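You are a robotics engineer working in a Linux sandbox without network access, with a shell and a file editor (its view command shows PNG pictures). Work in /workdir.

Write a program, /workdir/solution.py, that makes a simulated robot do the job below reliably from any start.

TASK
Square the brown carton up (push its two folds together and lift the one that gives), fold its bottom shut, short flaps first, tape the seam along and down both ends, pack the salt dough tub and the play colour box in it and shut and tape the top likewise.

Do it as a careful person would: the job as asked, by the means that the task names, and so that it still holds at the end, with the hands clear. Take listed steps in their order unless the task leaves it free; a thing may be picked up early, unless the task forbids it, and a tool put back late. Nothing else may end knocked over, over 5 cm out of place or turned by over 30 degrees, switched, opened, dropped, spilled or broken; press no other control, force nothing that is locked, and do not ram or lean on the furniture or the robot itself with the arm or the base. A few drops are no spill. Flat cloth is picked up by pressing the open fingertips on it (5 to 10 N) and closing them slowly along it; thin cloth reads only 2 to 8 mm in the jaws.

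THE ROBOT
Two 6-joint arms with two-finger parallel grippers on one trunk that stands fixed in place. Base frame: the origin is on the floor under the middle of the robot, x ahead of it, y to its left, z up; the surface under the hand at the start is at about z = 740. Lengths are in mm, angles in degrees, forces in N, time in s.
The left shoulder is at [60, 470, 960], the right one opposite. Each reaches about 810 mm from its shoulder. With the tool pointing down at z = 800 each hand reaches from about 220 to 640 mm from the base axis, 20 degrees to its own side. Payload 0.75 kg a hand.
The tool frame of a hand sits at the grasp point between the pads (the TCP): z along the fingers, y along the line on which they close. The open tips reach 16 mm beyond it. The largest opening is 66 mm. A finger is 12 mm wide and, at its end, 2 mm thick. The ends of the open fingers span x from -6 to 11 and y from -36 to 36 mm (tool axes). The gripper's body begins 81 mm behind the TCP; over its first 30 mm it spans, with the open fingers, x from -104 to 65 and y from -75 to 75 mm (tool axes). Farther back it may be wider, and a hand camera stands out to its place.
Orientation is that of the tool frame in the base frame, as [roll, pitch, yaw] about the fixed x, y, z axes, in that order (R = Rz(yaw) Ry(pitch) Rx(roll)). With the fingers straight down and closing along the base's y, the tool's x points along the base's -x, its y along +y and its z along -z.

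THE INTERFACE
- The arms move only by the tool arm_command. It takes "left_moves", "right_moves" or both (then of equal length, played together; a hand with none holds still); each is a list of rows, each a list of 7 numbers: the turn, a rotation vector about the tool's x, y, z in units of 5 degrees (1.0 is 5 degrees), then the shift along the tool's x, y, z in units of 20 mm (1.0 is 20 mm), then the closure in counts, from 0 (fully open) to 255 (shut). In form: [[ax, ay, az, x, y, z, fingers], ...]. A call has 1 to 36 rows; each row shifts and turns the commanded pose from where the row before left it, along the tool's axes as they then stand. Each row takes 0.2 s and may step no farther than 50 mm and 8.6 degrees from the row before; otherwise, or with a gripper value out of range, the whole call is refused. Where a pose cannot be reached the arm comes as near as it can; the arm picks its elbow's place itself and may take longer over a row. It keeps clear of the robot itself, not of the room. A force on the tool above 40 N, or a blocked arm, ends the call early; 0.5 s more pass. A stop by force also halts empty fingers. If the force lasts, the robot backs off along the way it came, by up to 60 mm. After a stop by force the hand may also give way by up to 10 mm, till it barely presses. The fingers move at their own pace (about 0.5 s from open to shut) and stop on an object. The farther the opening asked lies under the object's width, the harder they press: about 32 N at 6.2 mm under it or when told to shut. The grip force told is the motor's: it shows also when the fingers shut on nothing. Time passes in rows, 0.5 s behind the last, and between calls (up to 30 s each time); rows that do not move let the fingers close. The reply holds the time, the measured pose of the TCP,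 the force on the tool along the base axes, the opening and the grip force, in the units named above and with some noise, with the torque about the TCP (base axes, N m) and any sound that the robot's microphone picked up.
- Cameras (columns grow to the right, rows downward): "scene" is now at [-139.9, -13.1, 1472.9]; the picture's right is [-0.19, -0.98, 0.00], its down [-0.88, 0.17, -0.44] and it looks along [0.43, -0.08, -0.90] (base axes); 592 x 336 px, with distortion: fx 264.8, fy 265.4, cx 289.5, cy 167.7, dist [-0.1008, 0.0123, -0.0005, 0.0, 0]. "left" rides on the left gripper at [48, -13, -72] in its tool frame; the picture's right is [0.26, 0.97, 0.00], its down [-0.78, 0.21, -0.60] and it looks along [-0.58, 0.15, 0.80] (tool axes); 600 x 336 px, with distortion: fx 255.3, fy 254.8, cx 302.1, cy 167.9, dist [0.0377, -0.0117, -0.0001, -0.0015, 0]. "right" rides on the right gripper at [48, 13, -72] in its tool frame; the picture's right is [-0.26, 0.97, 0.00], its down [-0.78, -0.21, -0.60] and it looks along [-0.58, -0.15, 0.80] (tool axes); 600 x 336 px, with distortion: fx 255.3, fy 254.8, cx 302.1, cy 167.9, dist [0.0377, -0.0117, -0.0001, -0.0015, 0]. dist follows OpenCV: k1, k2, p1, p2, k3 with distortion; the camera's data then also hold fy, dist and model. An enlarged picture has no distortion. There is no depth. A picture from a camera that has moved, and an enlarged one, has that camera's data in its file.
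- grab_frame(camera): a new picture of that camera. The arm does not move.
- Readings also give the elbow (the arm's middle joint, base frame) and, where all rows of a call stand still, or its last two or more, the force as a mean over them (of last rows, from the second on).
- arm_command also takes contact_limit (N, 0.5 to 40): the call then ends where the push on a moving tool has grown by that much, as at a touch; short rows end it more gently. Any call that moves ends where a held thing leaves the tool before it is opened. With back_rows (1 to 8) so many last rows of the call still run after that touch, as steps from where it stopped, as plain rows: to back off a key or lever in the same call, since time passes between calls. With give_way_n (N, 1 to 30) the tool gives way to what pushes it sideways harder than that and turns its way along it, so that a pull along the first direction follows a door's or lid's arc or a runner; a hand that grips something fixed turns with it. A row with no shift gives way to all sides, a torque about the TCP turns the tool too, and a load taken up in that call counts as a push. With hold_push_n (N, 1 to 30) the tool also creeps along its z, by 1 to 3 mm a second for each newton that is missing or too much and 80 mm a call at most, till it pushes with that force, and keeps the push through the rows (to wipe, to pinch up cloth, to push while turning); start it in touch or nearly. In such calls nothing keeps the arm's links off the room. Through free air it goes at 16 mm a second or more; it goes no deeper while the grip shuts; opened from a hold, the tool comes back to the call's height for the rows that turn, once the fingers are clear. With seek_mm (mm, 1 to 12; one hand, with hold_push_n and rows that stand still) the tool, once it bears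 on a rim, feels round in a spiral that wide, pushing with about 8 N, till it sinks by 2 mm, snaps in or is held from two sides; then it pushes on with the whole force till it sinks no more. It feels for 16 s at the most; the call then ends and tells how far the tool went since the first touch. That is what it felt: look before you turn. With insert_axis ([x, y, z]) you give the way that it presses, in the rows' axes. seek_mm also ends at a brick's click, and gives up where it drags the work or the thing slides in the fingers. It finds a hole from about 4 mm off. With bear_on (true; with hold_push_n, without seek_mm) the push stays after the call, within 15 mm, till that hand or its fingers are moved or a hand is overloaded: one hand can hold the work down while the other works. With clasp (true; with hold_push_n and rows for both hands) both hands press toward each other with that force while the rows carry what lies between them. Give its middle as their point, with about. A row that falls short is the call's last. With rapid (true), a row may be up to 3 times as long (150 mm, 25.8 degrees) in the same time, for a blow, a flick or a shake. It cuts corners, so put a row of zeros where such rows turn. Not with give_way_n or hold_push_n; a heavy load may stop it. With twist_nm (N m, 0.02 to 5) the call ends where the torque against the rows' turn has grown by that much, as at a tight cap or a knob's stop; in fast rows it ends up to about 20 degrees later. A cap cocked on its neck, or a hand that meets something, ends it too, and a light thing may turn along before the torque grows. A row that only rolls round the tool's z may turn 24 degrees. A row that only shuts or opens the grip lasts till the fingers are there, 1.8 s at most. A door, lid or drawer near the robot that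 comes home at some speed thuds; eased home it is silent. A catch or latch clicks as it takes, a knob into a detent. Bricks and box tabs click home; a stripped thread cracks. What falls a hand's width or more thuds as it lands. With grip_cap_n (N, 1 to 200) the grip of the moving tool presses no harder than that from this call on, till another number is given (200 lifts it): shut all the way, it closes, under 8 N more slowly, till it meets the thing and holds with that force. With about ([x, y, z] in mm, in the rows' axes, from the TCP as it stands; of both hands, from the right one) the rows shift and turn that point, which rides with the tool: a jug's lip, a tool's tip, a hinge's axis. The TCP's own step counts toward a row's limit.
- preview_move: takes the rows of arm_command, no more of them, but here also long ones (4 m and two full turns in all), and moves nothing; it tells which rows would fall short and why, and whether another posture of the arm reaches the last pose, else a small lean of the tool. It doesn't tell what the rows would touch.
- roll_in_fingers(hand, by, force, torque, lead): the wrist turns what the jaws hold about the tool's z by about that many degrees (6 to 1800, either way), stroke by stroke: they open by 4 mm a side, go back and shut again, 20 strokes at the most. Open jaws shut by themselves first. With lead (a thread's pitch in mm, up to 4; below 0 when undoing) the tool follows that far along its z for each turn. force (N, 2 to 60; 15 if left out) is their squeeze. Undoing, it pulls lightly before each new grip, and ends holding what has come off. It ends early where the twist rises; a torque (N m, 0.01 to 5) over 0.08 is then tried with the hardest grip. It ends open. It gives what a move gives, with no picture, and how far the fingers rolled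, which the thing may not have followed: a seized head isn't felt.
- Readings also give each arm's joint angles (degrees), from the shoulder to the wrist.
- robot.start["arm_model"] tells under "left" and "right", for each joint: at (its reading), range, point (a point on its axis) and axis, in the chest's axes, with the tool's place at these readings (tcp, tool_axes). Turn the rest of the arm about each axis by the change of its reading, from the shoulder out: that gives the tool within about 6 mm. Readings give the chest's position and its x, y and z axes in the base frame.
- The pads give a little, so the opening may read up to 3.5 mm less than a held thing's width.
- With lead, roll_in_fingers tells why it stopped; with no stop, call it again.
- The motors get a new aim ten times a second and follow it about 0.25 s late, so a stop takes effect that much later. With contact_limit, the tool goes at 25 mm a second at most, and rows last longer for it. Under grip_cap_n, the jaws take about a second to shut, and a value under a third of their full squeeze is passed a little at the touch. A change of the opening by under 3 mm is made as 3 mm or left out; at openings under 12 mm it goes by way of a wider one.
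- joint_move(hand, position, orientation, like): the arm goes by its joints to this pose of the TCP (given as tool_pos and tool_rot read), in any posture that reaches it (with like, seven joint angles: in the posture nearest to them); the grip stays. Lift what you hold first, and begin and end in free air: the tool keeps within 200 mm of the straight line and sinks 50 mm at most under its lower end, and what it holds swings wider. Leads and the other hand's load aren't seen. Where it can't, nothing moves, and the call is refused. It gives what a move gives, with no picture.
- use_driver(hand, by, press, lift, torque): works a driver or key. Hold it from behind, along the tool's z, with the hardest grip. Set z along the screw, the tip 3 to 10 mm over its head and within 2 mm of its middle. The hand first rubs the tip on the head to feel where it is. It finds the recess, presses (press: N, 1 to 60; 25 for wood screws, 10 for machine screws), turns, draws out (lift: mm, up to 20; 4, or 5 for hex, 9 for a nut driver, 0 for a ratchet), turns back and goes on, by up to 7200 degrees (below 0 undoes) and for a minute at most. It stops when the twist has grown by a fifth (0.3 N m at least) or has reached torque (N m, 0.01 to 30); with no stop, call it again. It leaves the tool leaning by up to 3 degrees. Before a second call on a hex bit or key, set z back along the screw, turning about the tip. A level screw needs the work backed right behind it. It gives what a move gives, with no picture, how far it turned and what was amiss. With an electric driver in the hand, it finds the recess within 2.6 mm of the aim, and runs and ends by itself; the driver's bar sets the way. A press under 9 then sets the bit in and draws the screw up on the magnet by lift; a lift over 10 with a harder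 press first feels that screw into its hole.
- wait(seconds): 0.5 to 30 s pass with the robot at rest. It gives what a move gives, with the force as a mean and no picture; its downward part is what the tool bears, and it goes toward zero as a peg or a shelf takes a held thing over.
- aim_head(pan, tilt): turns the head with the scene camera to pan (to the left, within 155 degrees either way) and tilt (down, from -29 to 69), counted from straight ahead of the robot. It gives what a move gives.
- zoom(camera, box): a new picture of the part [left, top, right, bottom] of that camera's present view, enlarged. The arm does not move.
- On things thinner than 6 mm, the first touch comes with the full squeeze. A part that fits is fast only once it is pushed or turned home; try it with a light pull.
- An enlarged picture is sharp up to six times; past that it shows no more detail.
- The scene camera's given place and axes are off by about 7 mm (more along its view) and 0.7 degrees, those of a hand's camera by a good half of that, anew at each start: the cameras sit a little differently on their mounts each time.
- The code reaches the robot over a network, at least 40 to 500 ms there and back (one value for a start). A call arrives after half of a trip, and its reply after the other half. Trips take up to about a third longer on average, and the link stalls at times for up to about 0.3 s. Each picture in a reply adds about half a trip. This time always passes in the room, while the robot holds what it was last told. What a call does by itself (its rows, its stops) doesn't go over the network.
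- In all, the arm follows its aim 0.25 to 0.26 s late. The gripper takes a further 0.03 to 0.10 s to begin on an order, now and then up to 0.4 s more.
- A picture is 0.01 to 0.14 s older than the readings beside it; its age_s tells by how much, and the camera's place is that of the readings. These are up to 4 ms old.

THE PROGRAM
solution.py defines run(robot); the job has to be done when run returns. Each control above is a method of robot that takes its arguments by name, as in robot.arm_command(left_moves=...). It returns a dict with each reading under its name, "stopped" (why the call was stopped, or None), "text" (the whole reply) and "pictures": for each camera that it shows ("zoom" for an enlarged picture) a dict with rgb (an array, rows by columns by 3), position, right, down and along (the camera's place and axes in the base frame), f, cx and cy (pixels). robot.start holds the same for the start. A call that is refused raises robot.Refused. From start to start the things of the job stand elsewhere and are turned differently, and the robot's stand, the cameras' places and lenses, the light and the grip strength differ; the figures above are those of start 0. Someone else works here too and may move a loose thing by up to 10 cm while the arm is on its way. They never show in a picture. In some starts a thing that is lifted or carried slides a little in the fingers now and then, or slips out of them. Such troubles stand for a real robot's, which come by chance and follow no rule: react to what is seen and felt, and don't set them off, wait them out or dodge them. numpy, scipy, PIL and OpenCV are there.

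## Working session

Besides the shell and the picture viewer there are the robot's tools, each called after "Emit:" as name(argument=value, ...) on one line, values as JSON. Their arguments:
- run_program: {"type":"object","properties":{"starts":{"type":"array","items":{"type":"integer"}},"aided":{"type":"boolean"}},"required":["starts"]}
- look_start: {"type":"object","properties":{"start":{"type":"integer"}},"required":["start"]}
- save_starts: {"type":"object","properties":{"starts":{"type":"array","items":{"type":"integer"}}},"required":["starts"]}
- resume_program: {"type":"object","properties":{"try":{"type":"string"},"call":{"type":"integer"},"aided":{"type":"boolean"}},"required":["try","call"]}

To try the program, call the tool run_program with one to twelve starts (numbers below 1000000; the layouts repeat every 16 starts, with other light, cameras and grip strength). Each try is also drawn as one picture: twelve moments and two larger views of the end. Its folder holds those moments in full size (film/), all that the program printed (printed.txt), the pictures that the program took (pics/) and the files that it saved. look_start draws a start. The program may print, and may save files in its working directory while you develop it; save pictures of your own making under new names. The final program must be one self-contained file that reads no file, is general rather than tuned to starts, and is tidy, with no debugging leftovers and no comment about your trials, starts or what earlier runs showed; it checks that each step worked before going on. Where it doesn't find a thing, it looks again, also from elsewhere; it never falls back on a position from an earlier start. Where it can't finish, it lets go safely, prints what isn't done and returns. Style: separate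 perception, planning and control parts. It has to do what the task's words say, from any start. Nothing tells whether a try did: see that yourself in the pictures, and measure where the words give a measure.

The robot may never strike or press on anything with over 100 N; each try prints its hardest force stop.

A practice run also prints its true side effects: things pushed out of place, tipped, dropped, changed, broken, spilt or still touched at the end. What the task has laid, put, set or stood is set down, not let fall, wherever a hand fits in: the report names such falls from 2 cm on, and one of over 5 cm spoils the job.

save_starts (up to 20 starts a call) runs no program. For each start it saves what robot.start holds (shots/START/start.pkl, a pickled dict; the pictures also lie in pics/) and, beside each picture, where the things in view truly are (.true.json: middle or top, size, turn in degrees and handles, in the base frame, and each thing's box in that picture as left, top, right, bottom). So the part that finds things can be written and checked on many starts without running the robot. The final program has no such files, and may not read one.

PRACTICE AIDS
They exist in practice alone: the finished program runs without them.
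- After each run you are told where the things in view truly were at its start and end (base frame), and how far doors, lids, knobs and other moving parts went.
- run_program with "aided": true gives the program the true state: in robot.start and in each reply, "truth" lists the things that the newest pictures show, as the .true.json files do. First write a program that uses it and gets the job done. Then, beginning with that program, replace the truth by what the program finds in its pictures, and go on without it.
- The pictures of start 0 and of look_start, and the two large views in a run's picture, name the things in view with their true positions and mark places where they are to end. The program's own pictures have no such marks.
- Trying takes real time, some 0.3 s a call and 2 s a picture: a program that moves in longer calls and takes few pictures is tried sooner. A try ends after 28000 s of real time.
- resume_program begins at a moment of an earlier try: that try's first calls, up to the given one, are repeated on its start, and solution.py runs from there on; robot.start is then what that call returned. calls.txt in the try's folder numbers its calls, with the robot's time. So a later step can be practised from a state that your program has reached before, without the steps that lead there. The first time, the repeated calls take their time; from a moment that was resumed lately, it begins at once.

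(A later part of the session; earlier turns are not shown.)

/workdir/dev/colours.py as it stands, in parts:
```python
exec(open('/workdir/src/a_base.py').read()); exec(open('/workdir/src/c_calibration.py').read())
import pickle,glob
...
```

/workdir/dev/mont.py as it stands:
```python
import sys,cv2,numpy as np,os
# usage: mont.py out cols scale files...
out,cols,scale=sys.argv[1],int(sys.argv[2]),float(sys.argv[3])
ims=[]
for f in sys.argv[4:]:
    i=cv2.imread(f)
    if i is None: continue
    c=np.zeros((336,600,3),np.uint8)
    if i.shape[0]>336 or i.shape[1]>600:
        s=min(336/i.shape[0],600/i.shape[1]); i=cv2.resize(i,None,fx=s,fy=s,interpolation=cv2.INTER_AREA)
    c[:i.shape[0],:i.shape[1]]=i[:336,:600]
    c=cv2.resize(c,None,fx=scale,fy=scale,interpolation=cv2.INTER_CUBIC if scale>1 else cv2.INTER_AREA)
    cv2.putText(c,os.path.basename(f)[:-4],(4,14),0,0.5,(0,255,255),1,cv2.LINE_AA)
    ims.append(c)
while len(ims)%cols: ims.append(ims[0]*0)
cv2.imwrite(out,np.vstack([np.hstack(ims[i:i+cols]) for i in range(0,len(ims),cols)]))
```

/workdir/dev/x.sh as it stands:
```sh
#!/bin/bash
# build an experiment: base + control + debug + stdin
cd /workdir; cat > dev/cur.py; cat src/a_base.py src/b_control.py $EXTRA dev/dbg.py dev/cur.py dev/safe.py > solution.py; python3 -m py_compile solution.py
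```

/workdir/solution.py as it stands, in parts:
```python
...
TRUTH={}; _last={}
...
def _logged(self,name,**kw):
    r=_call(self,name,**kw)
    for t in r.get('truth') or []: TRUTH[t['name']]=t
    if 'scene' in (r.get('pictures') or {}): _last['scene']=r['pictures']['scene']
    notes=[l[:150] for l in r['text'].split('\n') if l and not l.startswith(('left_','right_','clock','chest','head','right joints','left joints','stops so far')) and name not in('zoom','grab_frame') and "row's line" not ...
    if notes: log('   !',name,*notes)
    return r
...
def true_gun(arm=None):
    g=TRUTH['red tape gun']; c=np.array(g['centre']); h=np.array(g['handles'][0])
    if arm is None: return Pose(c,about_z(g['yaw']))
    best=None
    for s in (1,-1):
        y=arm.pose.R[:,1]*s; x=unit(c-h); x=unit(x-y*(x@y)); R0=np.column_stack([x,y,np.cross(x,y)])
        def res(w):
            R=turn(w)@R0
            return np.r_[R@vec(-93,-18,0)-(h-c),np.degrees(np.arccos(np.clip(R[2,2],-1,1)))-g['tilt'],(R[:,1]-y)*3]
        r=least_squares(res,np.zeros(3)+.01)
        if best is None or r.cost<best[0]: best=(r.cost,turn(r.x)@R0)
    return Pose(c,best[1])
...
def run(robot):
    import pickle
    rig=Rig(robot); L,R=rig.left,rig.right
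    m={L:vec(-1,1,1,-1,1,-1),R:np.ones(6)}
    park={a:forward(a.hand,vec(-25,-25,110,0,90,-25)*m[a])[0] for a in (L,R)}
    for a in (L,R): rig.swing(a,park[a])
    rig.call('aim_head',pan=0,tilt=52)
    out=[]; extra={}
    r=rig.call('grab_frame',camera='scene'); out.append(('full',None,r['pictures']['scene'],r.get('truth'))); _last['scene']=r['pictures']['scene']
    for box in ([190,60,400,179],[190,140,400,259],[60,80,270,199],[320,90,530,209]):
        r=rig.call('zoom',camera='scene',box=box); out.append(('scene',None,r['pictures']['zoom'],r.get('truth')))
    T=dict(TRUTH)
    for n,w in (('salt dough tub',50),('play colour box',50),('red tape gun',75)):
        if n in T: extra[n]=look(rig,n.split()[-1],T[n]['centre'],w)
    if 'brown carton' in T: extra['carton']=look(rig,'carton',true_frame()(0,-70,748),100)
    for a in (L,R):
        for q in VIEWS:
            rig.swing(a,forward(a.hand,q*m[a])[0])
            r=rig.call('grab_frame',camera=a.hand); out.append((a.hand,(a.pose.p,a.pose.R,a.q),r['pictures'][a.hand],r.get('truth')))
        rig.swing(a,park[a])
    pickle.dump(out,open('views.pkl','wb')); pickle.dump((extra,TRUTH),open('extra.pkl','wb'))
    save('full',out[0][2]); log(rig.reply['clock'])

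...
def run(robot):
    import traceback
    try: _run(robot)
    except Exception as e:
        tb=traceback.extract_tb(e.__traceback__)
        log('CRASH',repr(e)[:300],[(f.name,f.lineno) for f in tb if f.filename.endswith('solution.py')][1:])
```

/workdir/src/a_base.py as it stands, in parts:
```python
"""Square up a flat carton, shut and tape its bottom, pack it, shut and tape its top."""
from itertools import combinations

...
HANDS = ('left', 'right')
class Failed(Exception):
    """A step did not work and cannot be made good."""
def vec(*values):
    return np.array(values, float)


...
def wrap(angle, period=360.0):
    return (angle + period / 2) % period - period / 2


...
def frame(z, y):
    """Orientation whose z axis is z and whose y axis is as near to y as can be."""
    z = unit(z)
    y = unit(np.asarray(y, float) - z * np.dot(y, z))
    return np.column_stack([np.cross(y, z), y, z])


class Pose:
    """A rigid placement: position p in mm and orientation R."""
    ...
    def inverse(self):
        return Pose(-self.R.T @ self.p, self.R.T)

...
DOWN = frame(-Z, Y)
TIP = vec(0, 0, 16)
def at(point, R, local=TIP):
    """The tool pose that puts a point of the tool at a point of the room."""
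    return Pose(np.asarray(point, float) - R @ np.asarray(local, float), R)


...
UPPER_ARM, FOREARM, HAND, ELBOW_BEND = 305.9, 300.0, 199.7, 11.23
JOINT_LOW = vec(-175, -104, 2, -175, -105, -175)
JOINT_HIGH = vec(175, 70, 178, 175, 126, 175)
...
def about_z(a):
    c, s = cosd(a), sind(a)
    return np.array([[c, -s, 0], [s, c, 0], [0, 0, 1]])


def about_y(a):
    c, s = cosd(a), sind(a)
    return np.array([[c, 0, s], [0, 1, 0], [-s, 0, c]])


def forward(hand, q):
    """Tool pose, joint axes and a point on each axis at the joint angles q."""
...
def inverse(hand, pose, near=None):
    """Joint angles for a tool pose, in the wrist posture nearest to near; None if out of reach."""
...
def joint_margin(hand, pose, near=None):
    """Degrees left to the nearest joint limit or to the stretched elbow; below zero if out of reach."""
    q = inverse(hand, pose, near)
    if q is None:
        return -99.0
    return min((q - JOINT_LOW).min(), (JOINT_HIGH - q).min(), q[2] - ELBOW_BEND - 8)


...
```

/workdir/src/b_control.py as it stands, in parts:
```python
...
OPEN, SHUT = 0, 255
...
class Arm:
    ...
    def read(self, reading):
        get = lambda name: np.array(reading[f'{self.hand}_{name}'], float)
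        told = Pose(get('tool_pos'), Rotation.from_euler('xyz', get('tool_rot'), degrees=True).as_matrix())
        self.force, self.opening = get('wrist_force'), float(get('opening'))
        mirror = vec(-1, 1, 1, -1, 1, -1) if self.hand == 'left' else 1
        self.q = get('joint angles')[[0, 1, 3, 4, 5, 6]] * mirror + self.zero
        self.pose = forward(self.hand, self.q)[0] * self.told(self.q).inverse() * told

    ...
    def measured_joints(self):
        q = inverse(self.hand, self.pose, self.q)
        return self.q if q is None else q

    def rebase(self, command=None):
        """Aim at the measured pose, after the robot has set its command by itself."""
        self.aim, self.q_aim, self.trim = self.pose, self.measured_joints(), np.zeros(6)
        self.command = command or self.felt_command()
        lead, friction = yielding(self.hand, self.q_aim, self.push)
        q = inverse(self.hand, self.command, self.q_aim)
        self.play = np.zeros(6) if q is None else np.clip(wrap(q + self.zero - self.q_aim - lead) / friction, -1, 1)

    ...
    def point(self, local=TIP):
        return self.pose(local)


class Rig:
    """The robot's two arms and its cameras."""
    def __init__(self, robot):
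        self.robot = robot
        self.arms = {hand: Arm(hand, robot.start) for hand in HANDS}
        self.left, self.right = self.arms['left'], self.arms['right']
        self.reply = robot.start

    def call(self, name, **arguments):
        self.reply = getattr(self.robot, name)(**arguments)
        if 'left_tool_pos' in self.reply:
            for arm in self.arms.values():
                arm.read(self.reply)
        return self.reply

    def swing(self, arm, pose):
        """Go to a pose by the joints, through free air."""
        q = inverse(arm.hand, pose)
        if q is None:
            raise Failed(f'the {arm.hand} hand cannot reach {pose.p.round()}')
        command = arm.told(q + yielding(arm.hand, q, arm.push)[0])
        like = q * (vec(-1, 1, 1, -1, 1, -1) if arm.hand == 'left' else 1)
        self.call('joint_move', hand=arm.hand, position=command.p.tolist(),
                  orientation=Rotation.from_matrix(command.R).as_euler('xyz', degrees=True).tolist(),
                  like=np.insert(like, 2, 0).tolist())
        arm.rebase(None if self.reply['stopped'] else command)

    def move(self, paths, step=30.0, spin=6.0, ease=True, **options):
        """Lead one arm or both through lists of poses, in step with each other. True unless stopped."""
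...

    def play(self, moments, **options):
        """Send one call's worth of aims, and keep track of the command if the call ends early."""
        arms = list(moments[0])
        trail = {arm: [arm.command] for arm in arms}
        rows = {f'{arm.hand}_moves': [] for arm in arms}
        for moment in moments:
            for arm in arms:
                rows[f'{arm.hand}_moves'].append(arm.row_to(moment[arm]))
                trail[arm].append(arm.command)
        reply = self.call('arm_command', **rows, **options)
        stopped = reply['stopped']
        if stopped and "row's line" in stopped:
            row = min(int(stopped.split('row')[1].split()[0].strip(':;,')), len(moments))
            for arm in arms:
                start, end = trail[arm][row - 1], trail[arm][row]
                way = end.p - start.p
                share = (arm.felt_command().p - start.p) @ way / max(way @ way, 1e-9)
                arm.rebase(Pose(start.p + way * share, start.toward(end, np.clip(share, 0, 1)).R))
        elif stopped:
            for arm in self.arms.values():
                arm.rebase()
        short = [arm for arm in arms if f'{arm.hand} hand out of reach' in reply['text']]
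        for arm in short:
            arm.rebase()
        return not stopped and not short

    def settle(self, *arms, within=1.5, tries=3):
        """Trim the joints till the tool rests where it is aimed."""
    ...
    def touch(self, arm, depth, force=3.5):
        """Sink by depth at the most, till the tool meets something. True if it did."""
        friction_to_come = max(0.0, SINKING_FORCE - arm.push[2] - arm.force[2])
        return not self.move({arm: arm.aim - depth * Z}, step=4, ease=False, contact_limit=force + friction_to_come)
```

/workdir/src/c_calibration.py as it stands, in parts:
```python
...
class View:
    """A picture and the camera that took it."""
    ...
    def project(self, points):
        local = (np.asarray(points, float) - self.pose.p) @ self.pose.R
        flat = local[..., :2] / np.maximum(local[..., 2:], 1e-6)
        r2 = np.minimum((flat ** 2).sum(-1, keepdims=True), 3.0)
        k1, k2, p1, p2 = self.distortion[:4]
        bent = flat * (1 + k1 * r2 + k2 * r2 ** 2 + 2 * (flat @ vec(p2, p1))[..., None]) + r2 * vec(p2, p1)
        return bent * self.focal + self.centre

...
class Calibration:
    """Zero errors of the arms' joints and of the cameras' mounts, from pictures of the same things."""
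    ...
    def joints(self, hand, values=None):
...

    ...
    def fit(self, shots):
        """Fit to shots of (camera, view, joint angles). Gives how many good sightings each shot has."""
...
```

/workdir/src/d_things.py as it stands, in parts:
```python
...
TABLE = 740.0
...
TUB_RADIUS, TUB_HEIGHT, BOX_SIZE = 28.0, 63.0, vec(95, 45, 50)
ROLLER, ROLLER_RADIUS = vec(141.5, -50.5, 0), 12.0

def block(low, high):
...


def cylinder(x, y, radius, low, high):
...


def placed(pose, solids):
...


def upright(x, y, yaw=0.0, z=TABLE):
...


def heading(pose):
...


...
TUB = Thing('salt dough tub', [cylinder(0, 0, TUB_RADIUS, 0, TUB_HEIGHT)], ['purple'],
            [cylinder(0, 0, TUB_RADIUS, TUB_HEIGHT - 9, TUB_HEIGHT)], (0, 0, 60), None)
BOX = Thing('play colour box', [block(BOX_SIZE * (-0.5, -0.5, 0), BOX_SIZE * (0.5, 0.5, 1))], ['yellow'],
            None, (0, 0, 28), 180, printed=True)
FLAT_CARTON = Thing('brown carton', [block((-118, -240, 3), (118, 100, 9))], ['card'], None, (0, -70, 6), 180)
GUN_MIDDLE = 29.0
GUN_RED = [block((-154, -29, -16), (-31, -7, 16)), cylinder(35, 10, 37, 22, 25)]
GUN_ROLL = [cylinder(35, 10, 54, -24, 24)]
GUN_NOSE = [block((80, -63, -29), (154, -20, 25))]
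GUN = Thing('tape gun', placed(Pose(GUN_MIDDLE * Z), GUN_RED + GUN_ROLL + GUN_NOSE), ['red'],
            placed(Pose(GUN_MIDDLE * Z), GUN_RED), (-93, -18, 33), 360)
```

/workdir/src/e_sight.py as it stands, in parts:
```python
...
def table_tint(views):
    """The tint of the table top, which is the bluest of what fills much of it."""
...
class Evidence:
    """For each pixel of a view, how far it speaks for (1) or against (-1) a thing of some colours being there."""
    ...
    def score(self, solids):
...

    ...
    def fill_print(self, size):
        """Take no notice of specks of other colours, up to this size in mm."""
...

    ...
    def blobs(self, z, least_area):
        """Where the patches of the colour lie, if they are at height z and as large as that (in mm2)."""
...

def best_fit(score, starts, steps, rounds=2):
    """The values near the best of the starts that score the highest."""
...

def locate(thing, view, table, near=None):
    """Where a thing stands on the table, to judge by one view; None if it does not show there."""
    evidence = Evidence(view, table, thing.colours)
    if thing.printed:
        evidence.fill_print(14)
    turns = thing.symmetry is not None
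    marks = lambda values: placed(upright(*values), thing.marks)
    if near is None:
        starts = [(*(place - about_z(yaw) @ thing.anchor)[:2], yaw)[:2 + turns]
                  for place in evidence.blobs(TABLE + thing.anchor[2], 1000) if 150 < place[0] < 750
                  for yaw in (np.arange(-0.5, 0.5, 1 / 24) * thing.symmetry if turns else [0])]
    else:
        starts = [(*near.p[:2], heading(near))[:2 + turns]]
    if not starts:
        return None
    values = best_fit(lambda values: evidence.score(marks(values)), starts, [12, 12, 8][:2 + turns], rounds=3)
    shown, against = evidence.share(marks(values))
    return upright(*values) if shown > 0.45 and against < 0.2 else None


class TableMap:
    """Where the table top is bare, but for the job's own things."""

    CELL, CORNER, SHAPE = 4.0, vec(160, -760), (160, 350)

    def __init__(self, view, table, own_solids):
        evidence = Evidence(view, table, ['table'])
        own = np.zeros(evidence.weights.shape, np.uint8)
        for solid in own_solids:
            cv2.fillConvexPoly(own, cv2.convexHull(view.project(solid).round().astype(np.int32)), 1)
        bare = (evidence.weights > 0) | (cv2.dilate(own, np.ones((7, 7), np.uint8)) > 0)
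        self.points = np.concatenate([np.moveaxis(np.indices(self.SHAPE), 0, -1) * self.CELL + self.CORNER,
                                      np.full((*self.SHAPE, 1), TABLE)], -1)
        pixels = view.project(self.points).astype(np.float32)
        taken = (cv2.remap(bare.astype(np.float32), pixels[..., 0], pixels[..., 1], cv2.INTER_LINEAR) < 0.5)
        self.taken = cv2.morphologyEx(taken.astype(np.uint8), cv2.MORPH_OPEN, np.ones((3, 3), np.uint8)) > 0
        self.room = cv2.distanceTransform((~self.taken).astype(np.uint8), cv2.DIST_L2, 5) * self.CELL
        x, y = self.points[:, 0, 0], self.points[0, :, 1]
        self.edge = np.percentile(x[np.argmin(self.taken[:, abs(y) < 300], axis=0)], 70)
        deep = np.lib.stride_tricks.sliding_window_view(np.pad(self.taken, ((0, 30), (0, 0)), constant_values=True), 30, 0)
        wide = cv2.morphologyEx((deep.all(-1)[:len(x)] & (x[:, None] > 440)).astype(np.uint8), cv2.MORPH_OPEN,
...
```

View /workdir/view/m.png

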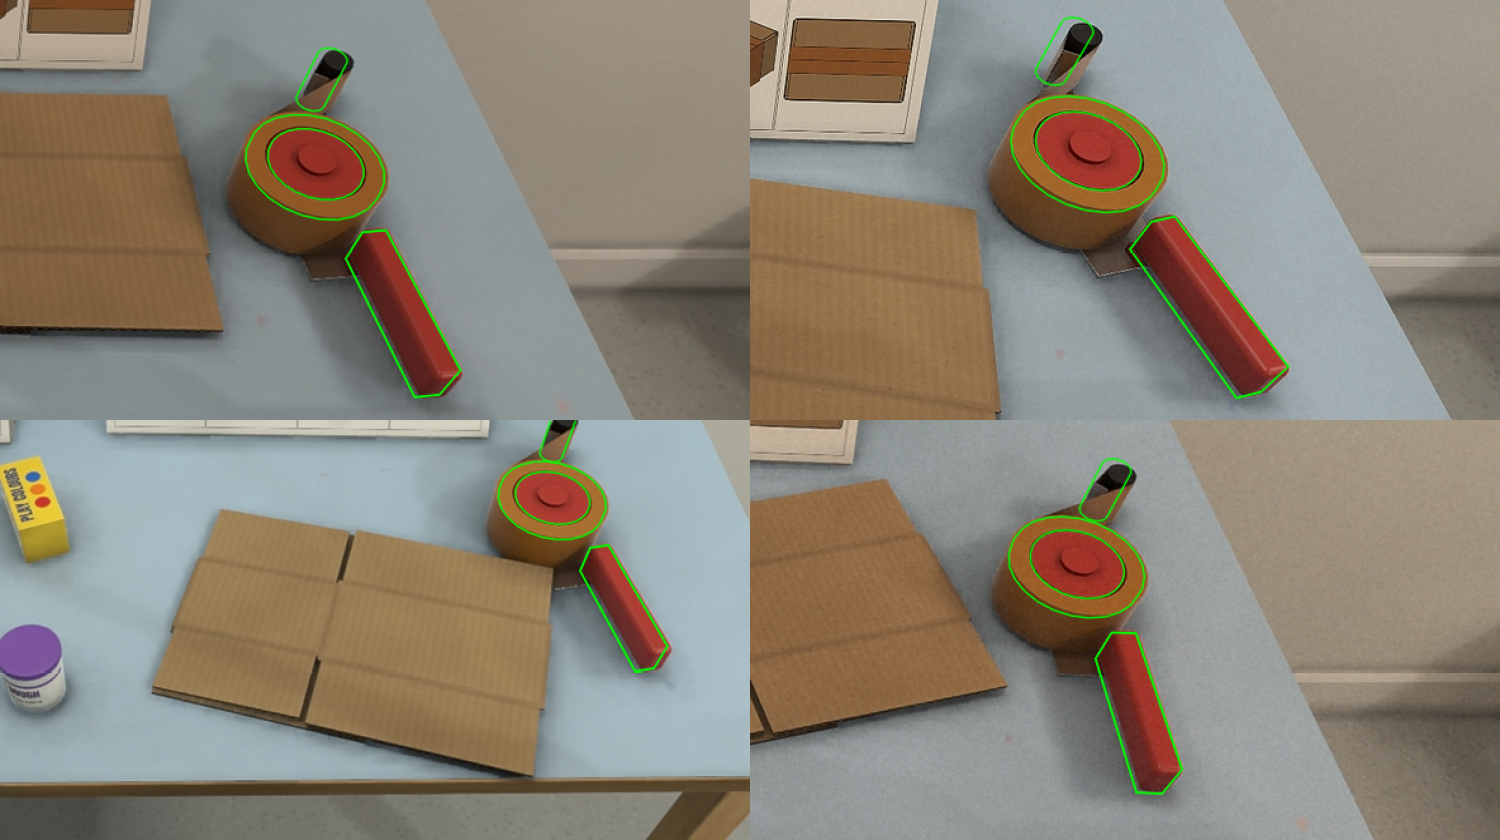

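```bash
cd /workdir; python3 - <<'E'
s=open('src/d_things.py').read()
s=s.replace("vec(141.5, -50.5, 0), 12.0","vec(141.5, -52, 0), 12.0")
s=s.replace("[block((-154, -29, -16), (-31, -7, 16)), cylinder(35, 10, 37, 22, 25)]","[block((-154, -28, -16), (-32, -8, 16)), cylinder(30, 7.5, 35.5, 25, 28)]")
s=s.replace("[cylinder(35, 10, 54, -24, 24)]","[cylinder(30, 7.5, 52, -24, 26)]")
s=s.replace("[block((80, -63, -29), (154, -20, 25))]","[block((80, -64, -29), (154, -28, 25))]")
open('src/d_things.py','w').write(s)
s=open('src/e_sight.py').read()
s=s[:s.index('def locate(')]+'''def locate(thing, view, table, near=None):
    """The likeliest place of a thing on the table in one view, and whether it truly shows there."""
    evidence = Evidence(view, table, thing.colours)
    if thing.printed:
        evidence.fill_print(16)
    count = 3 if thing.symmetry else 2
    marks = lambda values: placed(upright(*values), thing.marks)
    if near is None:
        starts = [(*(place - about_z(yaw) @ thing.anchor)[:2], yaw)[:count]
                  for place in evidence.blobs(TABLE + thing.anchor[2], 800) if 150 < place[0] < 750
                  for yaw in (np.arange(-0.5, 0.5, 1 / 24) * thing.symmetry if thing.symmetry else [0])]
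    else:
        starts = [(*near.p[:2], heading(near))[:count]]
    if not starts:
        return None, False
    values = best_fit(lambda values: evidence.score(marks(values)), starts, [12, 12, 8][:count], rounds=3)
    shown, against = evidence.share(marks(values))
    return upright(*values), shown > 0.45 and against < 0.22


class TableMap:
    """Where things other than the job's own stand on the table, where its near edge is and where the leaflets begin."""

    CELL, CORNER, SHAPE = 4.0, vec(100, -760), (175, 350)

    def __init__(self, view, table, own_solids):
        own = np.zeros(view.rgb.shape[:2], np.uint8)
        for solid in own_solids:
            cv2.fillConvexPoly(own, cv2.convexHull(view.project(solid).round().astype(np.int32)), 1)
        bare = (Evidence(view, table, ['table']).weights > 0) | (cv2.dilate(own, np.ones((7, 7), np.uint8)) > 0)
        grid = np.moveaxis(np.indices(self.SHAPE), 0, -1) * self.CELL + self.CORNER
        pixels = view.project(np.dstack([grid, np.full(self.SHAPE, TABLE)])).astype(np.float32)
        taken = cv2.remap(bare.astype(np.float32), pixels[..., 0], pixels[..., 1], cv2.INTER_LINEAR) < 0.5
        taken = cv2.morphologyEx(taken.astype(np.uint8), cv2.MORPH_OPEN, np.ones((4, 4), np.uint8))
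        x, y = grid[:, 0, 0], grid[0, :, 1]
        self.edge = float(np.percentile(x[np.argmin(taken[:, abs(y) < 300], axis=0)], 70))
        taken[x < self.edge + 16] = 0
        boards = cv2.morphologyEx(cv2.morphologyEx(taken, cv2.MORPH_CLOSE, np.ones((5, 5), np.uint8)), cv2.MORPH_OPEN,
                                  np.ones((20, 40), np.uint8)) * (x[:, None] > 440)
        self.taken, self.back_line = taken, np.where(boards.any(0), x[np.argmax(boards, axis=0)], x[-1])

    def cells(self, points):
        index = np.round((np.asarray(points)[..., :2] - self.CORNER) / self.CELL).astype(int)
        return np.clip(index, 0, np.array(self.SHAPE) - 1)


# ======================================================================== perception: looking

class Eyes:
    """Takes pictures and finds the job's things in them."""

    def __init__(self, rig):
        self.rig, self.calibration, self.tints, self.overview = rig, Calibration(), {}, None

    def shot(self, camera, box=None):
        """The camera's name, its picture as the robot tells it, and the told joint angles of its arm."""
        if box is None:
            picture = self.rig.call('grab_frame', camera=camera)['pictures'][camera]
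        else:
            picture = self.rig.call('zoom', camera=camera, box=[int(v) for v in box])['pictures']['zoom']
        arm = self.rig.arms.get(camera)
        return camera, View(picture), arm and arm.measured_joints() - arm.zero

    def corrected(self, shot):
        camera, view, q = shot
        view = copy(view)
        view.pose = self.calibration.camera(camera, view.pose, q)
        return view

    def calibrate(self, shots):
        """Learn the joints' zeros, the cameras' places and the colour of the light. False if too little was seen."""
        sightings = self.calibration.fit(shots)
        for camera in ('scene', *HANDS):
            chosen = [i for i, shot in enumerate(shots) if shot[0] == camera]
            if sightings[chosen].sum() < 100:
                return False
            self.tints[camera] = table_tint([self.corrected(shots[i]) for i in chosen])
        return True

    def view(self, camera='scene'):
        view = self.corrected(self.shot(camera))
        if camera == 'scene':
            self.overview = view
        return view

    def zoom(self, solids, margin=12):
        """An enlarged view from the head that takes in these solids."""
        pixels, size = self.overview.project(np.vstack(solids)), self.overview.size
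        scale = np.clip(((np.ptp(pixels, axis=0) + 2 * margin) / size).max(), 1 / 6, 1)
        low = np.clip((pixels.min(0) + pixels.max(0) - size * scale) / 2, 0, size * (1 - scale))
        return self.corrected(self.shot('scene', [*low, *(low + size * scale)]))

    def find(self, thing, camera='scene', near=None):
        """Where a thing stands on the table; None if this camera does not show it."""
        table = self.tints[camera]
        if camera != 'scene':
            place, shows = locate(thing, self.view(camera), table, near)
            return place if shows else None
        place = near or locate(thing, self.view(), table)[0]
        if place is None:
            return None
        place, shows = locate(thing, self.zoom(placed(place, thing.body)), table, place)
        return place if shows else self.find(thing) if near else None

    def table_map(self, places):
        own = [solid for thing, place in places.items() for solid in placed(place, thing.body)]
        return TableMap(self.view(), self.tints['scene'], own)
'''
open('src/e_sight.py','w').write(s)
s=open('src/a_base.py').read()
s=s.replace("from itertools import combinations","from copy import copy\nfrom itertools import combinations, product")
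s=s.replace("JOINT_LOW =","MIRROR = {'left': vec(-1, 1, 1, -1, 1, -1), 'right': np.ones(6)}\nJOINT_LOW =")
open('src/a_base.py','w').write(s)
s=open('src/b_control.py').read()
s=s.replace("""        mirror = vec(-1, 1, 1, -1, 1, -1) if self.hand == 'left' else 1
        self.q = get('joint angles')[[0, 1, 3, 4, 5, 6]] * mirror + self.zero""","""        self.q = get('joint angles')[[0, 1, 3, 4, 5, 6]] * MIRROR[self.hand] + self.zero""")
s=s.replace("""        like = q * (vec(-1, 1, 1, -1, 1, -1) if arm.hand == 'left' else 1)
""","").replace("np.insert(like, 2, 0)","np.insert(q * MIRROR[arm.hand], 2, 0)")
s=s.replace('''    def play(self, moments''','''    def travel(self, goals, **options):
        """Go straight to far poses, each wrist turning the way round that its joints allow."""
        paths = {}
        for arm, goal in goals.items():
            q = inverse(arm.hand, goal)
            if q is None:
                raise Failed(f'the {arm.hand} hand cannot reach {goal.p.round()}')
            paths[arm] = [at(arm.aim(TIP) + (goal(TIP) - arm.aim(TIP)) * share,
                             forward(arm.hand, arm.q_aim + (q - arm.q_aim) * share)[0].R) for share in (1 / 3, 2 / 3, 1)]
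        return self.move(paths, **options)

    def play(self, moments''')
s=s.replace('''    def swing(self''','''    def set_zeros(self, calibration):
        for hand, arm in self.arms.items():
            arm.zero = calibration.joints(hand)
            arm.read(self.readings)
            arm.rebase(arm.command)

    def swing(self''')
s=s.replace("        self.reply = robot.start\n","        self.reply = self.readings = robot.start\n")
s=s.replace("""        if 'left_tool_pos' in self.reply:
""","""        if 'left_tool_pos' in self.reply:
            self.readings = self.reply
""")
open('src/b_control.py','w').write(s)
E
cat > src/g_plan.py <<'E'


# ======================================================================== planning

PLATFORM_EDGE, PLATFORM_TOP = 176.0, 833.0
LEAFLET_SLOPE, CLUTTER_TOP = 0.51, TABLE + 78
HOVER = 85 * Z
REST = {'left': at((330, 340, 990), DOWN), 'right': at((330, -400, 990), DOWN)}
ASIDE = vec(-25, -25, 110, 0, 90, -25)
VIEWPOINTS = np.array([[58, 36, 53, -15, 72, 104], [82, 14, 98, -47, 54, 130], [82, 27, 110, -108, 77, -96],
                       [80, 2, 123, -72, 74, -7], [53, 31, 50, -18, 98, 13], [21, -12, 127, 55, 46, -30],
                       [25, 7, 133, 115, 46, -23], [33, 7, 125, 98, 25, -59]], float)


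def posture(hand, q):
    """The tool's pose at joint angles given for the right arm, mirrored for the left."""
    return forward(hand, q * MIRROR[hand])[0]


def stance(yaw, tilt):
    """Fingers down, closing across the direction yaw, their tips ahead of the wrist along it by tilt."""
    return about_z(yaw) @ about_y(-tilt) @ DOWN


def hand_corners(opening):
    """The corners of the gripper's rail, of its two cameras and of the fingers' bulges, in the tool frame."""
    half = opening / 2 + 23
    return np.vstack([block((-25, -75, -100), (25, 75, -69)), block((-104, -21, -120), (-40, 21, -81)),
                      block((35, -25, -88), (65, 25, -62)), block((-18, -half, -29), (18, half, -20))])


def rim(solids):
    """Points all round the footprint of some solids."""
    hull = cv2.convexHull(np.vstack(solids)[:, :2].astype(np.float32))[:, 0].astype(float)
    return np.vstack([np.linspace(a, b, int(np.linalg.norm(b - a) / 12) + 1, endpoint=False)
                      for a, b in zip(hull, np.roll(hull, 1, axis=0))])


class Room:
    """The free space over the table, with some of the job's things standing on it."""

    def __init__(self, table_map, places):
        self.map, self.edge = table_map, table_map.edge
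        taken = table_map.taken.copy()
        for thing, place in places.items():
            for solid in placed(place, thing.body):
                cv2.fillConvexPoly(taken, cv2.convexHull(table_map.cells(solid)[:, ::-1].astype(np.int32)), 1)
        self.distance = table_map.CELL * (cv2.distanceTransform(1 - taken, cv2.DIST_L2, 5)
                                          - cv2.distanceTransform(taken, cv2.DIST_L2, 5))

    def gap(self, points):
        """How far points on the table lie from what stands there."""
        cells = self.map.cells(points)
        return self.distance[cells[..., 0], cells[..., 1]]

    def back(self, low, high):
        """The nearest x at which a leaflet begins between two values of y."""
        first, last = self.map.cells([(0, low), (0, high)])[:, 1]
        return float(self.map.back_line[first:last + 1].min())

    def clearance(self, points):
        """How near the nearest of these points in the air comes to the table, the platform, a leaflet or a thing."""
        x, _, z = points.T
        leaflet = self.map.back_line[self.map.cells(points)[:, 1]] + LEAFLET_SLOPE * (z - TABLE) - x
        return min((z - TABLE).min(), np.maximum(x - PLATFORM_EDGE, z - PLATFORM_TOP).min(), leaflet.min(),
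                   np.maximum(self.gap(points), z - CLUTTER_TOP).min())

    def ease(self, hand, poses, opening=66):
        """How comfortably a hand takes these poses; below zero it cannot."""
        margins = [25.0]
        for pose in poses:
            margins += [1.5 * (joint_margin(hand, pose) - 6), self.clearance(placed(pose, [hand_corners(opening)])[0])]
        return min(margins)


def grips(thing, place, tilts):
    """The tool poses that take the tub or the box from above."""
    yaws = range(0, 360, 20) if thing is TUB else heading(place) + vec(0, 180)
    height = 42 if thing is TUB else 27
    return [(tilt, at(place(0, 0, height), stance(yaw, tilt))) for tilt in tilts for yaw in yaws]


def best_grip(room, hand, thing, place, tilts=(0, 20, -20, 35)):
    """The ease, tilt and tool pose of the best grip of this hand on a thing."""
    def merit(grip):
        tilt, pose = grip
        ease = room.ease(hand, [pose, pose + HOVER])
        return ease - 0.2 * abs(tilt) - (0.03 * abs(inverse(hand, pose)[5]) if ease > 0 else 0)
    tilt, pose = max(grips(thing, place, tilts), key=merit)
    return room.ease(hand, [pose, pose + HOVER]), tilt, pose


class Stations:
    """Where the carton is squared up, where it is folded and taped, and where it is packed."""

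    def __init__(self, room, gun):
        beside_gun = np.vstack(placed(gun, GUN.body))[:, 1].max() + 310
        y = np.clip(beside_gun, -80, 15)
        self.squaring = upright(min(400, room.back(y - 240, y + 100) - 135), y)
        self.taping = upright(min(max(350, room.edge + 88), room.back(-250, 0) - 172), -125, 135)
        self.packing = upright(min(max(345, room.edge + 95), room.back(-70, 130) - 168), 30, 90)

    def spare(self, points):
        """How far points on the table lie from where the carton and the hands will work."""
        x, y = np.moveaxis(points[..., :2] - self.squaring.p[:2], -1, 0)
        return np.minimum.reduce([y - 185, np.maximum(y - 255, abs(x) - 30),
                                  np.maximum(y - 215, np.maximum(-x, x - 110)), points[..., 1] - self.packing.p[1] - 120])


def parking_margin(room, stations, thing, place):
    outline = rim(placed(place, thing.body))
    return min(room.gap(outline).min() - 8, stations.spare(outline).min(), outline[:, 0].min() - room.edge - 4)


def spots(room, stations, thing, place, midway=False):
    """Places to set a thing down, the best first: out of the way, or midway within both hands' reach."""
    grid = np.stack(np.meshgrid(np.arange(240, 560, 10.0), np.arange(-60, 430, 10.0)), -1).reshape(-1, 2)
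    ranked = []
    for yaw in ([0] if thing is TUB else [0, 45, 90, 135]):
        outline = grid[:, None] + rim(placed(upright(0, 0, yaw), thing.body))
        margin = np.minimum(room.gap(outline).min(1) - 8, outline[..., 0].min(1) - room.edge - 4)
        if midway:
            merit = np.minimum(margin, 15) - 0.15 * np.hypot(grid[:, 0] - 300, 2 * grid[:, 1])
        else:
            merit = (np.minimum(np.minimum(margin, stations.spare(outline).min(1)), 25)
                     - 0.02 * np.linalg.norm(grid - place.p[:2], axis=1) - 0.04 * abs(grid[:, 0] - 350))
        ranked += [(merit[i], *grid[i], yaw) for i in np.flatnonzero(margin > 0)]
    return [upright(*entry[1:]) for entry in sorted(ranked, reverse=True)[:60]]


def carrying_height(room, thing, start, end):
    """Just off the table where the way is free, else over all that stands on it."""
    way = np.linspace(start.p, end.p, 30)
    reach = np.linalg.norm(rim(thing.body), axis=1).max()
    return 18.0 if room.gap(way).min() > reach + 12 else CLUTTER_TOP - TABLE + 10


def sliding_route(room, start, goal):
    """Poses of the flat carton on its way to a goal, each nudged clear of what stands near."""
    centre = FLAT_CARTON.anchor * (1, 1, 0)
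    turning = wrap(heading(goal) - heading(start))
    count = int(max(np.linalg.norm(goal(centre) - start(centre)) / 25, abs(turning) / 6)) + 2
    nudges = np.array([(dx, dy, 0) for dx, dy in product(range(-60, 61, 6), repeat=2)], float)
    route, last = [], np.zeros(3)
    for share in np.arange(1, count + 1) / count:
        pose = at(start(centre) + (goal(centre) - start(centre)) * share, start.R @ about_z(turning * share), centre)
        gaps = room.gap(rim(placed(pose, FLAT_CARTON.body)) + nudges[:, None, :2]).min(1)
        merit = np.minimum(gaps, 14) - 0.1 * np.linalg.norm(nudges, axis=1) - 0.1 * np.linalg.norm(nudges - last, axis=1)
        last = nudges[np.argmax(merit)]
        route.append(pose + last)
    return route + [goal]


def sliding_grip(room, route):
    """The right hand's pose on the flat carton, in the carton's frame, that serves along the whole route."""
    def merit(grip):
        return room.ease('right', [pose * grip + lift for pose in route[::2] for lift in (0 * Z, 50 * Z)]) + 20 * -grip.R[2, 2]
    return max((at((0, -70, 9), stance(yaw, tilt)) for yaw in range(-20, 100, 15) for tilt in (0, 15, 28)), key=merit)
E
cat > src/h_job.py <<'E'


# ======================================================================== the job

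GRIP_FORCE = 20
WIDTHS = {TUB: 53.0, BOX: 44.0, GUN: 21.0}


class Job:
    """The steps of the job, each with its check."""

    def __init__(self, robot):
        self.rig = Rig(robot)
        self.left, self.right = self.rig.left, self.rig.right
        self.eyes = Eyes(self.rig)
        self.places = {}

    # ---- getting to know the room

    def calibrate(self):
        """Take pictures from many sides, to learn where the hands and the cameras truly are."""
        rig, eyes = self.rig, self.eyes
        for arm in (self.left, self.right):
            rig.swing(arm, posture(arm.hand, ASIDE))
        rig.call('aim_head', pan=0, tilt=52)
        shots = [eyes.shot('scene', (x, y, x + 210, y + 119)) for x, y in ((190, 60), (190, 140), (60, 80), (320, 90))]
        for shift in (0, 6):
            for arm in (self.left, self.right):
                for q in VIEWPOINTS:
                    rig.swing(arm, posture(arm.hand, q - vec(shift, shift, 0, 0, 0, 0)))
                    shots.append(eyes.shot(arm.hand))
                rig.swing(arm, posture(arm.hand, ASIDE))
            if eyes.calibrate(shots):
                return rig.set_zeros(eyes.calibration)
        raise Failed('the cameras show too little to place the hands by')

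    def survey(self):
        for thing in (FLAT_CARTON, GUN, TUB, BOX):
            self.find(thing)
        self.map = self.eyes.table_map(self.places)
        self.stations = Stations(self.room(*self.places), self.places[GUN])
        for arm in (self.left, self.right):
            self.rig.swing(arm, REST[arm.hand])

    def room(self, *without):
        return Room(self.map, {thing: place for thing, place in self.places.items() if thing not in without})

    def find(self, thing):
        """Find a thing on the table: from the head, and failing that from the hands."""
        place = self.eyes.find(thing, near=self.places.get(thing))
        for arm, q in product((self.left, self.right), VIEWPOINTS[[4, 5]]):
            if place is None and arm.opening > 60:
                back = arm.aim
                self.rig.swing(arm, posture(arm.hand, q))
                place = self.eyes.find(thing, arm.hand) or self.eyes.find(thing)
                self.rig.swing(arm, back)
        if place is None:
            raise Failed(f'the {thing.name} is not to be seen')
        self.places[thing] = place
        return place

    def rest(self, *arms):
        """Raise these hands and take them out of the head's sight of the work."""
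        for arm in arms:
            arm.push = np.zeros(3)
        self.rig.move({arm: arm.aim + max(0, 900 - arm.aim(TIP)[2]) * Z for arm in arms})
        self.rig.travel({arm: REST[arm.hand] for arm in arms})

    # ---- taking and setting down the tub and the box

    def pick(self, arm, thing, tilts):
        """Grip the tub or the box where it stands. Gives the grip's tilt, or None if the fingers found nothing."""
        rig, place = self.rig, self.places[thing]
        arm.closure = OPEN
        for _ in range(4):
            ease, tilt, grip = best_grip(self.room(thing, FLAT_CARTON), arm.hand, thing, place, tilts)
            if ease < 0:
                return None
            rig.travel({arm: grip + HOVER})
            rig.settle(arm)
            seen = self.eyes.find(thing, arm.hand, place) or self.find(thing)
            moved, place = np.linalg.norm(seen.p - place.p), seen
            self.places[thing] = place
            if moved < 15:
                break
        grip = min((pose for _, pose in grips(thing, place, [tilt])), key=lambda pose: np.linalg.norm(pose.R - grip.R))
        rig.move({arm: [grip + HOVER, grip + 45 * Z]})
        if rig.move({arm: grip}, step=5, contact_limit=12):
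            rig.settle(arm)
            if abs(rig.grip(arm, SHUT, grip_cap_n=GRIP_FORCE) - WIDTHS[thing]) < 6:
                return tilt
        self.let_go(arm)
        return None

    def holds(self, arm, thing):
        return abs(arm.opening - WIDTHS[thing]) < 8

    def let_go(self, arm, rise=HOVER):
        arm.push = np.zeros(3)
        self.rig.grip(arm, OPEN, grip_cap_n=200)
        self.rig.move({arm: arm.aim + rise})

    def set_down(self, arm, pose):
        """Lower what the hand holds till it stands."""
        self.rig.move({arm: pose + 14 * Z}, step=15)
        self.rig.settle(arm)
        self.rig.touch(arm, 22)

    def park(self, thing):
        """Stand the tub or the box where the left hand reaches it and the carton will not."""
        for _ in range(5):
            place, room = self.find(thing), self.room(thing, FLAT_CARTON)
            ease, tilt, _ = best_grip(room, 'left', thing, place)
            if ease > 5 and abs(tilt) <= (20 if thing is TUB else 0) and parking_margin(room, self.stations, thing, place) > 2:
                return
            arm = self.left if ease > 0 else self.right
            tilt = self.pick(arm, thing, (0, 20, -20, 35))
            if tilt is not None:
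                place, room = self.places[thing], self.room(thing)
                options = ((spot, best_grip(room, arm.hand, thing, spot, [tilt]))
                           for spot in spots(room, self.stations, thing, place, midway=arm is self.right))
                spot, (_, _, grip) = next((option for option in options if option[1][0] > 5), (place, (0, 0, arm.aim)))
                lift = carrying_height(self.room(thing, FLAT_CARTON), thing, place, spot) * Z
                if self.rig.move({arm: arm.aim + lift}, step=15) and self.rig.travel({arm: grip + lift}, step=20):
                    self.set_down(arm, grip)
                    self.places[thing] = spot
                elif self.holds(arm, thing):
                    self.rig.touch(arm, lift[2] + 10)
                self.let_go(arm)
            self.rest(arm)
        raise Failed(f'the {thing.name} cannot be moved out of the way')

    def make_room(self):
        self.park(TUB)
        self.park(BOX)

    # ---- squaring the carton up

    def slide_carton(self):
        """Slide the flat carton, under two fingertips, to where both hands can work on it."""
        rig, arm, goal = self.rig, self.right, self.stations.squaring
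        for _ in range(5):
            place = self.find(FLAT_CARTON)
            if np.linalg.norm(place.p - goal.p) < 16 and abs(wrap(heading(place))) < 4:
                return
            room = self.room(FLAT_CARTON)
            route = sliding_route(room, place, goal)
            grip = sliding_grip(room, [place] + route)
            arm.closure = OPEN
            rig.travel({arm: place * grip + 120 * Z})
            rig.move({arm: place * grip + 15 * Z})
            if rig.touch(arm, 30):
                grip = grip + (arm.aim.p - (place * grip).p) * Z
                for pose in route:
                    way = (pose * grip).p - arm.aim.p
                    arm.push = way / max(np.linalg.norm(way), 5) * SLIDE[1] - SLIDE[0] * Z
                    rig.move({arm: pose * grip}, step=8, spin=2, ease=False)
            self.rest(arm)
        raise Failed('the flat carton cannot be slid into reach of both hands')

    def steps(self):
        return [('look round', self.calibrate), ('find the things', self.survey), ('make room', self.make_room),
                ('slide the carton into reach', self.slide_carton)]


SLIDE = 10, 4
E
cat > src/z_run.py <<'E'


def run(robot):
    job = Job(robot)
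    steps = job.steps()
    for done, (_, step) in enumerate(steps):
        try:
            step()
        except (Failed, robot.Refused) as trouble:
            print(f'Stopped: {trouble}. Not done: ' + '; '.join(name for name, _ in steps[done:]) + '.')
            return
    print('The carton is packed, and taped at the bottom and the top.')
E
cat > dev/dbg2.py <<'E'


# ---- debugging layer (development only)
import pickle as _pk, base64 as _b64, zlib as _zl, time as _time, traceback as _tb, sys as _sys
np.set_printoptions(precision=1,suppress=True,linewidth=200)
LOG=open('log.txt','w'); TRUTH={}; D=dict(calls=0,clock=0,n=0,job=None)
def log(*a): print(*a,file=LOG,flush=True)
_call=Rig.call
def _logged(self,name,**kw):
    D['calls']+=1
    r=_call(self,name,**kw); D['clock']=r.get('clock',D['clock'])
    for t in r.get('truth') or []: TRUTH[t['name']]=t
    notes=[l[:130] for l in r['text'].split('\n') if l and not l.startswith(('left_','right_','clock','chest','head','right joints','left joints','stops so far')) and name not in('zoom','grab_frame') and not("row's line" in l and 'contact_limit' in kw)]
    if notes: log('   !',D['calls'],_where(),*notes)
    return r
Rig.call=_logged
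def _where():
    f=_sys._getframe(1)
    while f and not(isinstance(f.f_locals.get('self'),Job) and not f.f_code.co_name.startswith(('_','<'))): f=f.f_back
    return f and f'{f.f_code.co_name}:{f.f_lineno}'
def show(arm,tag='',F=None,t=TIP):
    F=F or Pose()
    log(f"{D['calls']} {tag} {arm.hand[0]}",F.inverse()(arm.point(t)),'err',F.R.T@(arm.point(t)-arm.aim(t)),'F',F.R.T@arm.force,'op',arm.opening)
def carton(tag=''):
    c=TRUTH.get('brown carton')
    log('   T',tag,c and (c['centre'],c['yaw'],c['tilt']),' '.join(''.join(w[0] for w in n.split()[2:])+'=%.0f'%t['now'] for n,t in sorted(TRUTH.items()) if 'now' in t and 'carton' in n and abs(t['now'])>.6 and 'back wall' not in n and 'right wall' not in n))
def draw(v,solids,img=None,col=(0,255,0)):
    img=v.rgb[:,:,::-1].copy() if img is None else img
    for s in solids: cv2.polylines(img,[cv2.convexHull((np.clip(v.project(s),-3e3,3e3)*16).round().astype(np.int32))],True,col,1,cv2.LINE_AA,4)
    return img
def keep(name,img):
    cv2.imwrite(f"{D['calls']:04d}_{name}.png",img)
def peek(name,P,r=170):
    """a debugging picture round a point"""
    v=D['job'].eyes.zoom([block(np.array(P)-r*.7,np.array(P)+r*.7)],0); keep(name,v.rgb[:,:,::-1]); carton(name); return v
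def wrap_fn(name,after):
    f=globals()[name]
    def g(*a,**k):
        r=f(*a,**k); after(r,*a,**k); return r
    globals()[name]=g
def _located(r,thing,view,table,near=None):
    if r[0] is None: return log('   locate',thing.name,'none')
    if near is None and view is D['job'].eyes.overview: return
    t=TRUTH.get('red tape gun' if thing is GUN else thing.name); e=''
    if t: e=vec(*(r[0].p[:2]-t['centre'][:2]),wrap(heading(r[0])-t['yaw']-90*(thing is FLAT_CARTON),thing.symmetry or 1e-3))
    log(f"   {D['calls']} see {thing.name.split()[-1]} {'S' if view.pose.p[2]>1400 else 'H'}",vec(*r[0].p[:2],heading(r[0])),'' if r[1] else 'NO','err',e)
    keep(thing.name.split()[-1],draw(view,placed(r[0],thing.marks)))
wrap_fn('locate',_located)
def _pack(o,memo):
    if isinstance(o,Thing): return ('@thing',[k for k,v in globals().items() if v is o][0])
    if type(o).__name__ in globals() and type(o) is globals()[type(o).__name__] and hasattr(o,'__dict__') and type(o).__module__==Job.__module__:
        if id(o) in memo: return ('@ref',id(o))
        memo.add(id(o)); return ('@obj',type(o).__name__,id(o),{k:_pack(v,memo) for k,v in o.__dict__.items() if k not in('robot','reply','readings')})
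    if isinstance(o,dict): return ('@dict',[(_pack(k,memo),_pack(v,memo)) for k,v in o.items()])
    if isinstance(o,(list,tuple)): return ('@seq',isinstance(o,list),[_pack(v,memo) for v in o])
    return ('@raw',o)
def _unpack(p,memo):
    if p[0]=='@thing': return globals()[p[1]]
    if p[0]=='@ref': return memo[p[1]]
    if p[0]=='@obj':
        o=memo[p[2]]=object.__new__(globals()[p[1]])
        for k,v in p[3].items(): setattr(o,k,_unpack(v,memo))
        return o
    if p[0]=='@dict': return {_unpack(k,memo):_unpack(v,memo) for k,v in p[1]}
    if p[0]=='@seq': r=[_unpack(v,memo) for v in p[2]]; return r if p[1] else tuple(r)
    return p[1]
def checkpoint(name,index):
    open(f'ck_{name}.txt','w').write(f"{D['calls']} "+_b64.b64encode(_zl.compress(_pk.dumps((_pack(D['job'],set()),index,D['calls'],TRUTH)))).decode())
    log(f"== ck {name} call {D['calls']} t={D['clock']:.0f}")
def run(robot):
    index=0
    if STATE:
        p,index,D['calls'],T=_pk.loads(_zl.decompress(_b64.b64decode(STATE))); TRUTH.update(T)
        job=_unpack(p,{}); job.rig.robot=robot; job.rig.reply=job.rig.readings=robot.start
    else: job=Job(robot)
    D['job']=job
    for t in robot.start.get('truth') or []: TRUTH[t['name']]=t
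    try:
        if 'experiment' in globals(): experiment(job)
        else:
            for i,(name,step) in list(enumerate(job.steps()))[index:UNTIL]:
                step(); checkpoint(str(i+1),i+1)
        log('DONE',D['clock'])
    except Exception as e:
        log('CRASH',repr(e)[:300],[(f.name,f.lineno) for f in _tb.extract_tb(e.__traceback__) if f.filename.endswith('solution.py')][1:])
        try: keep('crash',job.eyes.view().rgb[:,:,::-1]); carton('crash')
        except Exception: pass
E
cat > dev/b.sh <<'E'
#!/bin/bash
# build the debugging version: b.sh [run ck|- -] [until]; an experiment(job) or extra hooks may be given in $X (a file)
cd /workdir; st=""; if [ -n "$1" ] && [ "$1" != - ]; then d=$(ls -d runs/$1*|head -1); read n st < $d/ck_$2.txt; echo "resume $(basename $d) call $n"; fi
{ cat src/a_base.py src/d_things.py src/c_calibration.py src/e_sight.py $(ls src/f_*.py 2>/dev/null) src/g_plan.py src/b_control.py src/h_job.py dev/dbg2.py dev/hooks.py $X; echo "STATE='$st'"; echo "UNTIL=${3:-None}"; } > solution.py; python3 -m pyflakes solution.py 2>/dev/null | grep -v "unable to detect\|redefinition\|imported but"; python3 -m py_compile solution.py
E
chmod +x dev/b.sh; echo > dev/hooks.py
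cat > dev/l.sh <<'E'
#!/bin/bash
# logs of the last call's runs; l.sh [grep-v pattern]
cd /workdir; n=$(ls runs|tail -1|cut -c1-3); for d in runs/${n}_*; do echo "# $d"; grep -v -E "${1:-^zzz}" $d/log.txt | cut -c1-170 | tail -${N:-150}; done
E
cat > dev/m.sh <<'E'
#!/bin/bash
# montage of the last call's runs: m.sh cols scale globs...
cd /workdir; n=${R:-$(ls runs|tail -1|cut -c1-3)}; c=$1; s=$2; shift 2; python3 -c "import cv2,numpy as np; cv2.imwrite('view/m.png',np.zeros((8,8,3),'uint8'))"
f=$(for d in runs/${n}*; do for g in "$@"; do ls $d/$g.png 2>/dev/null; done | sort -u; done | tail -${K:-24}); [ -n "$f" ] && python3 dev/mont.py view/m.png $c $s $f; true
E
chmod +x dev/l.sh dev/m.sh; dev/b.sh
```

```text
(no output)
```

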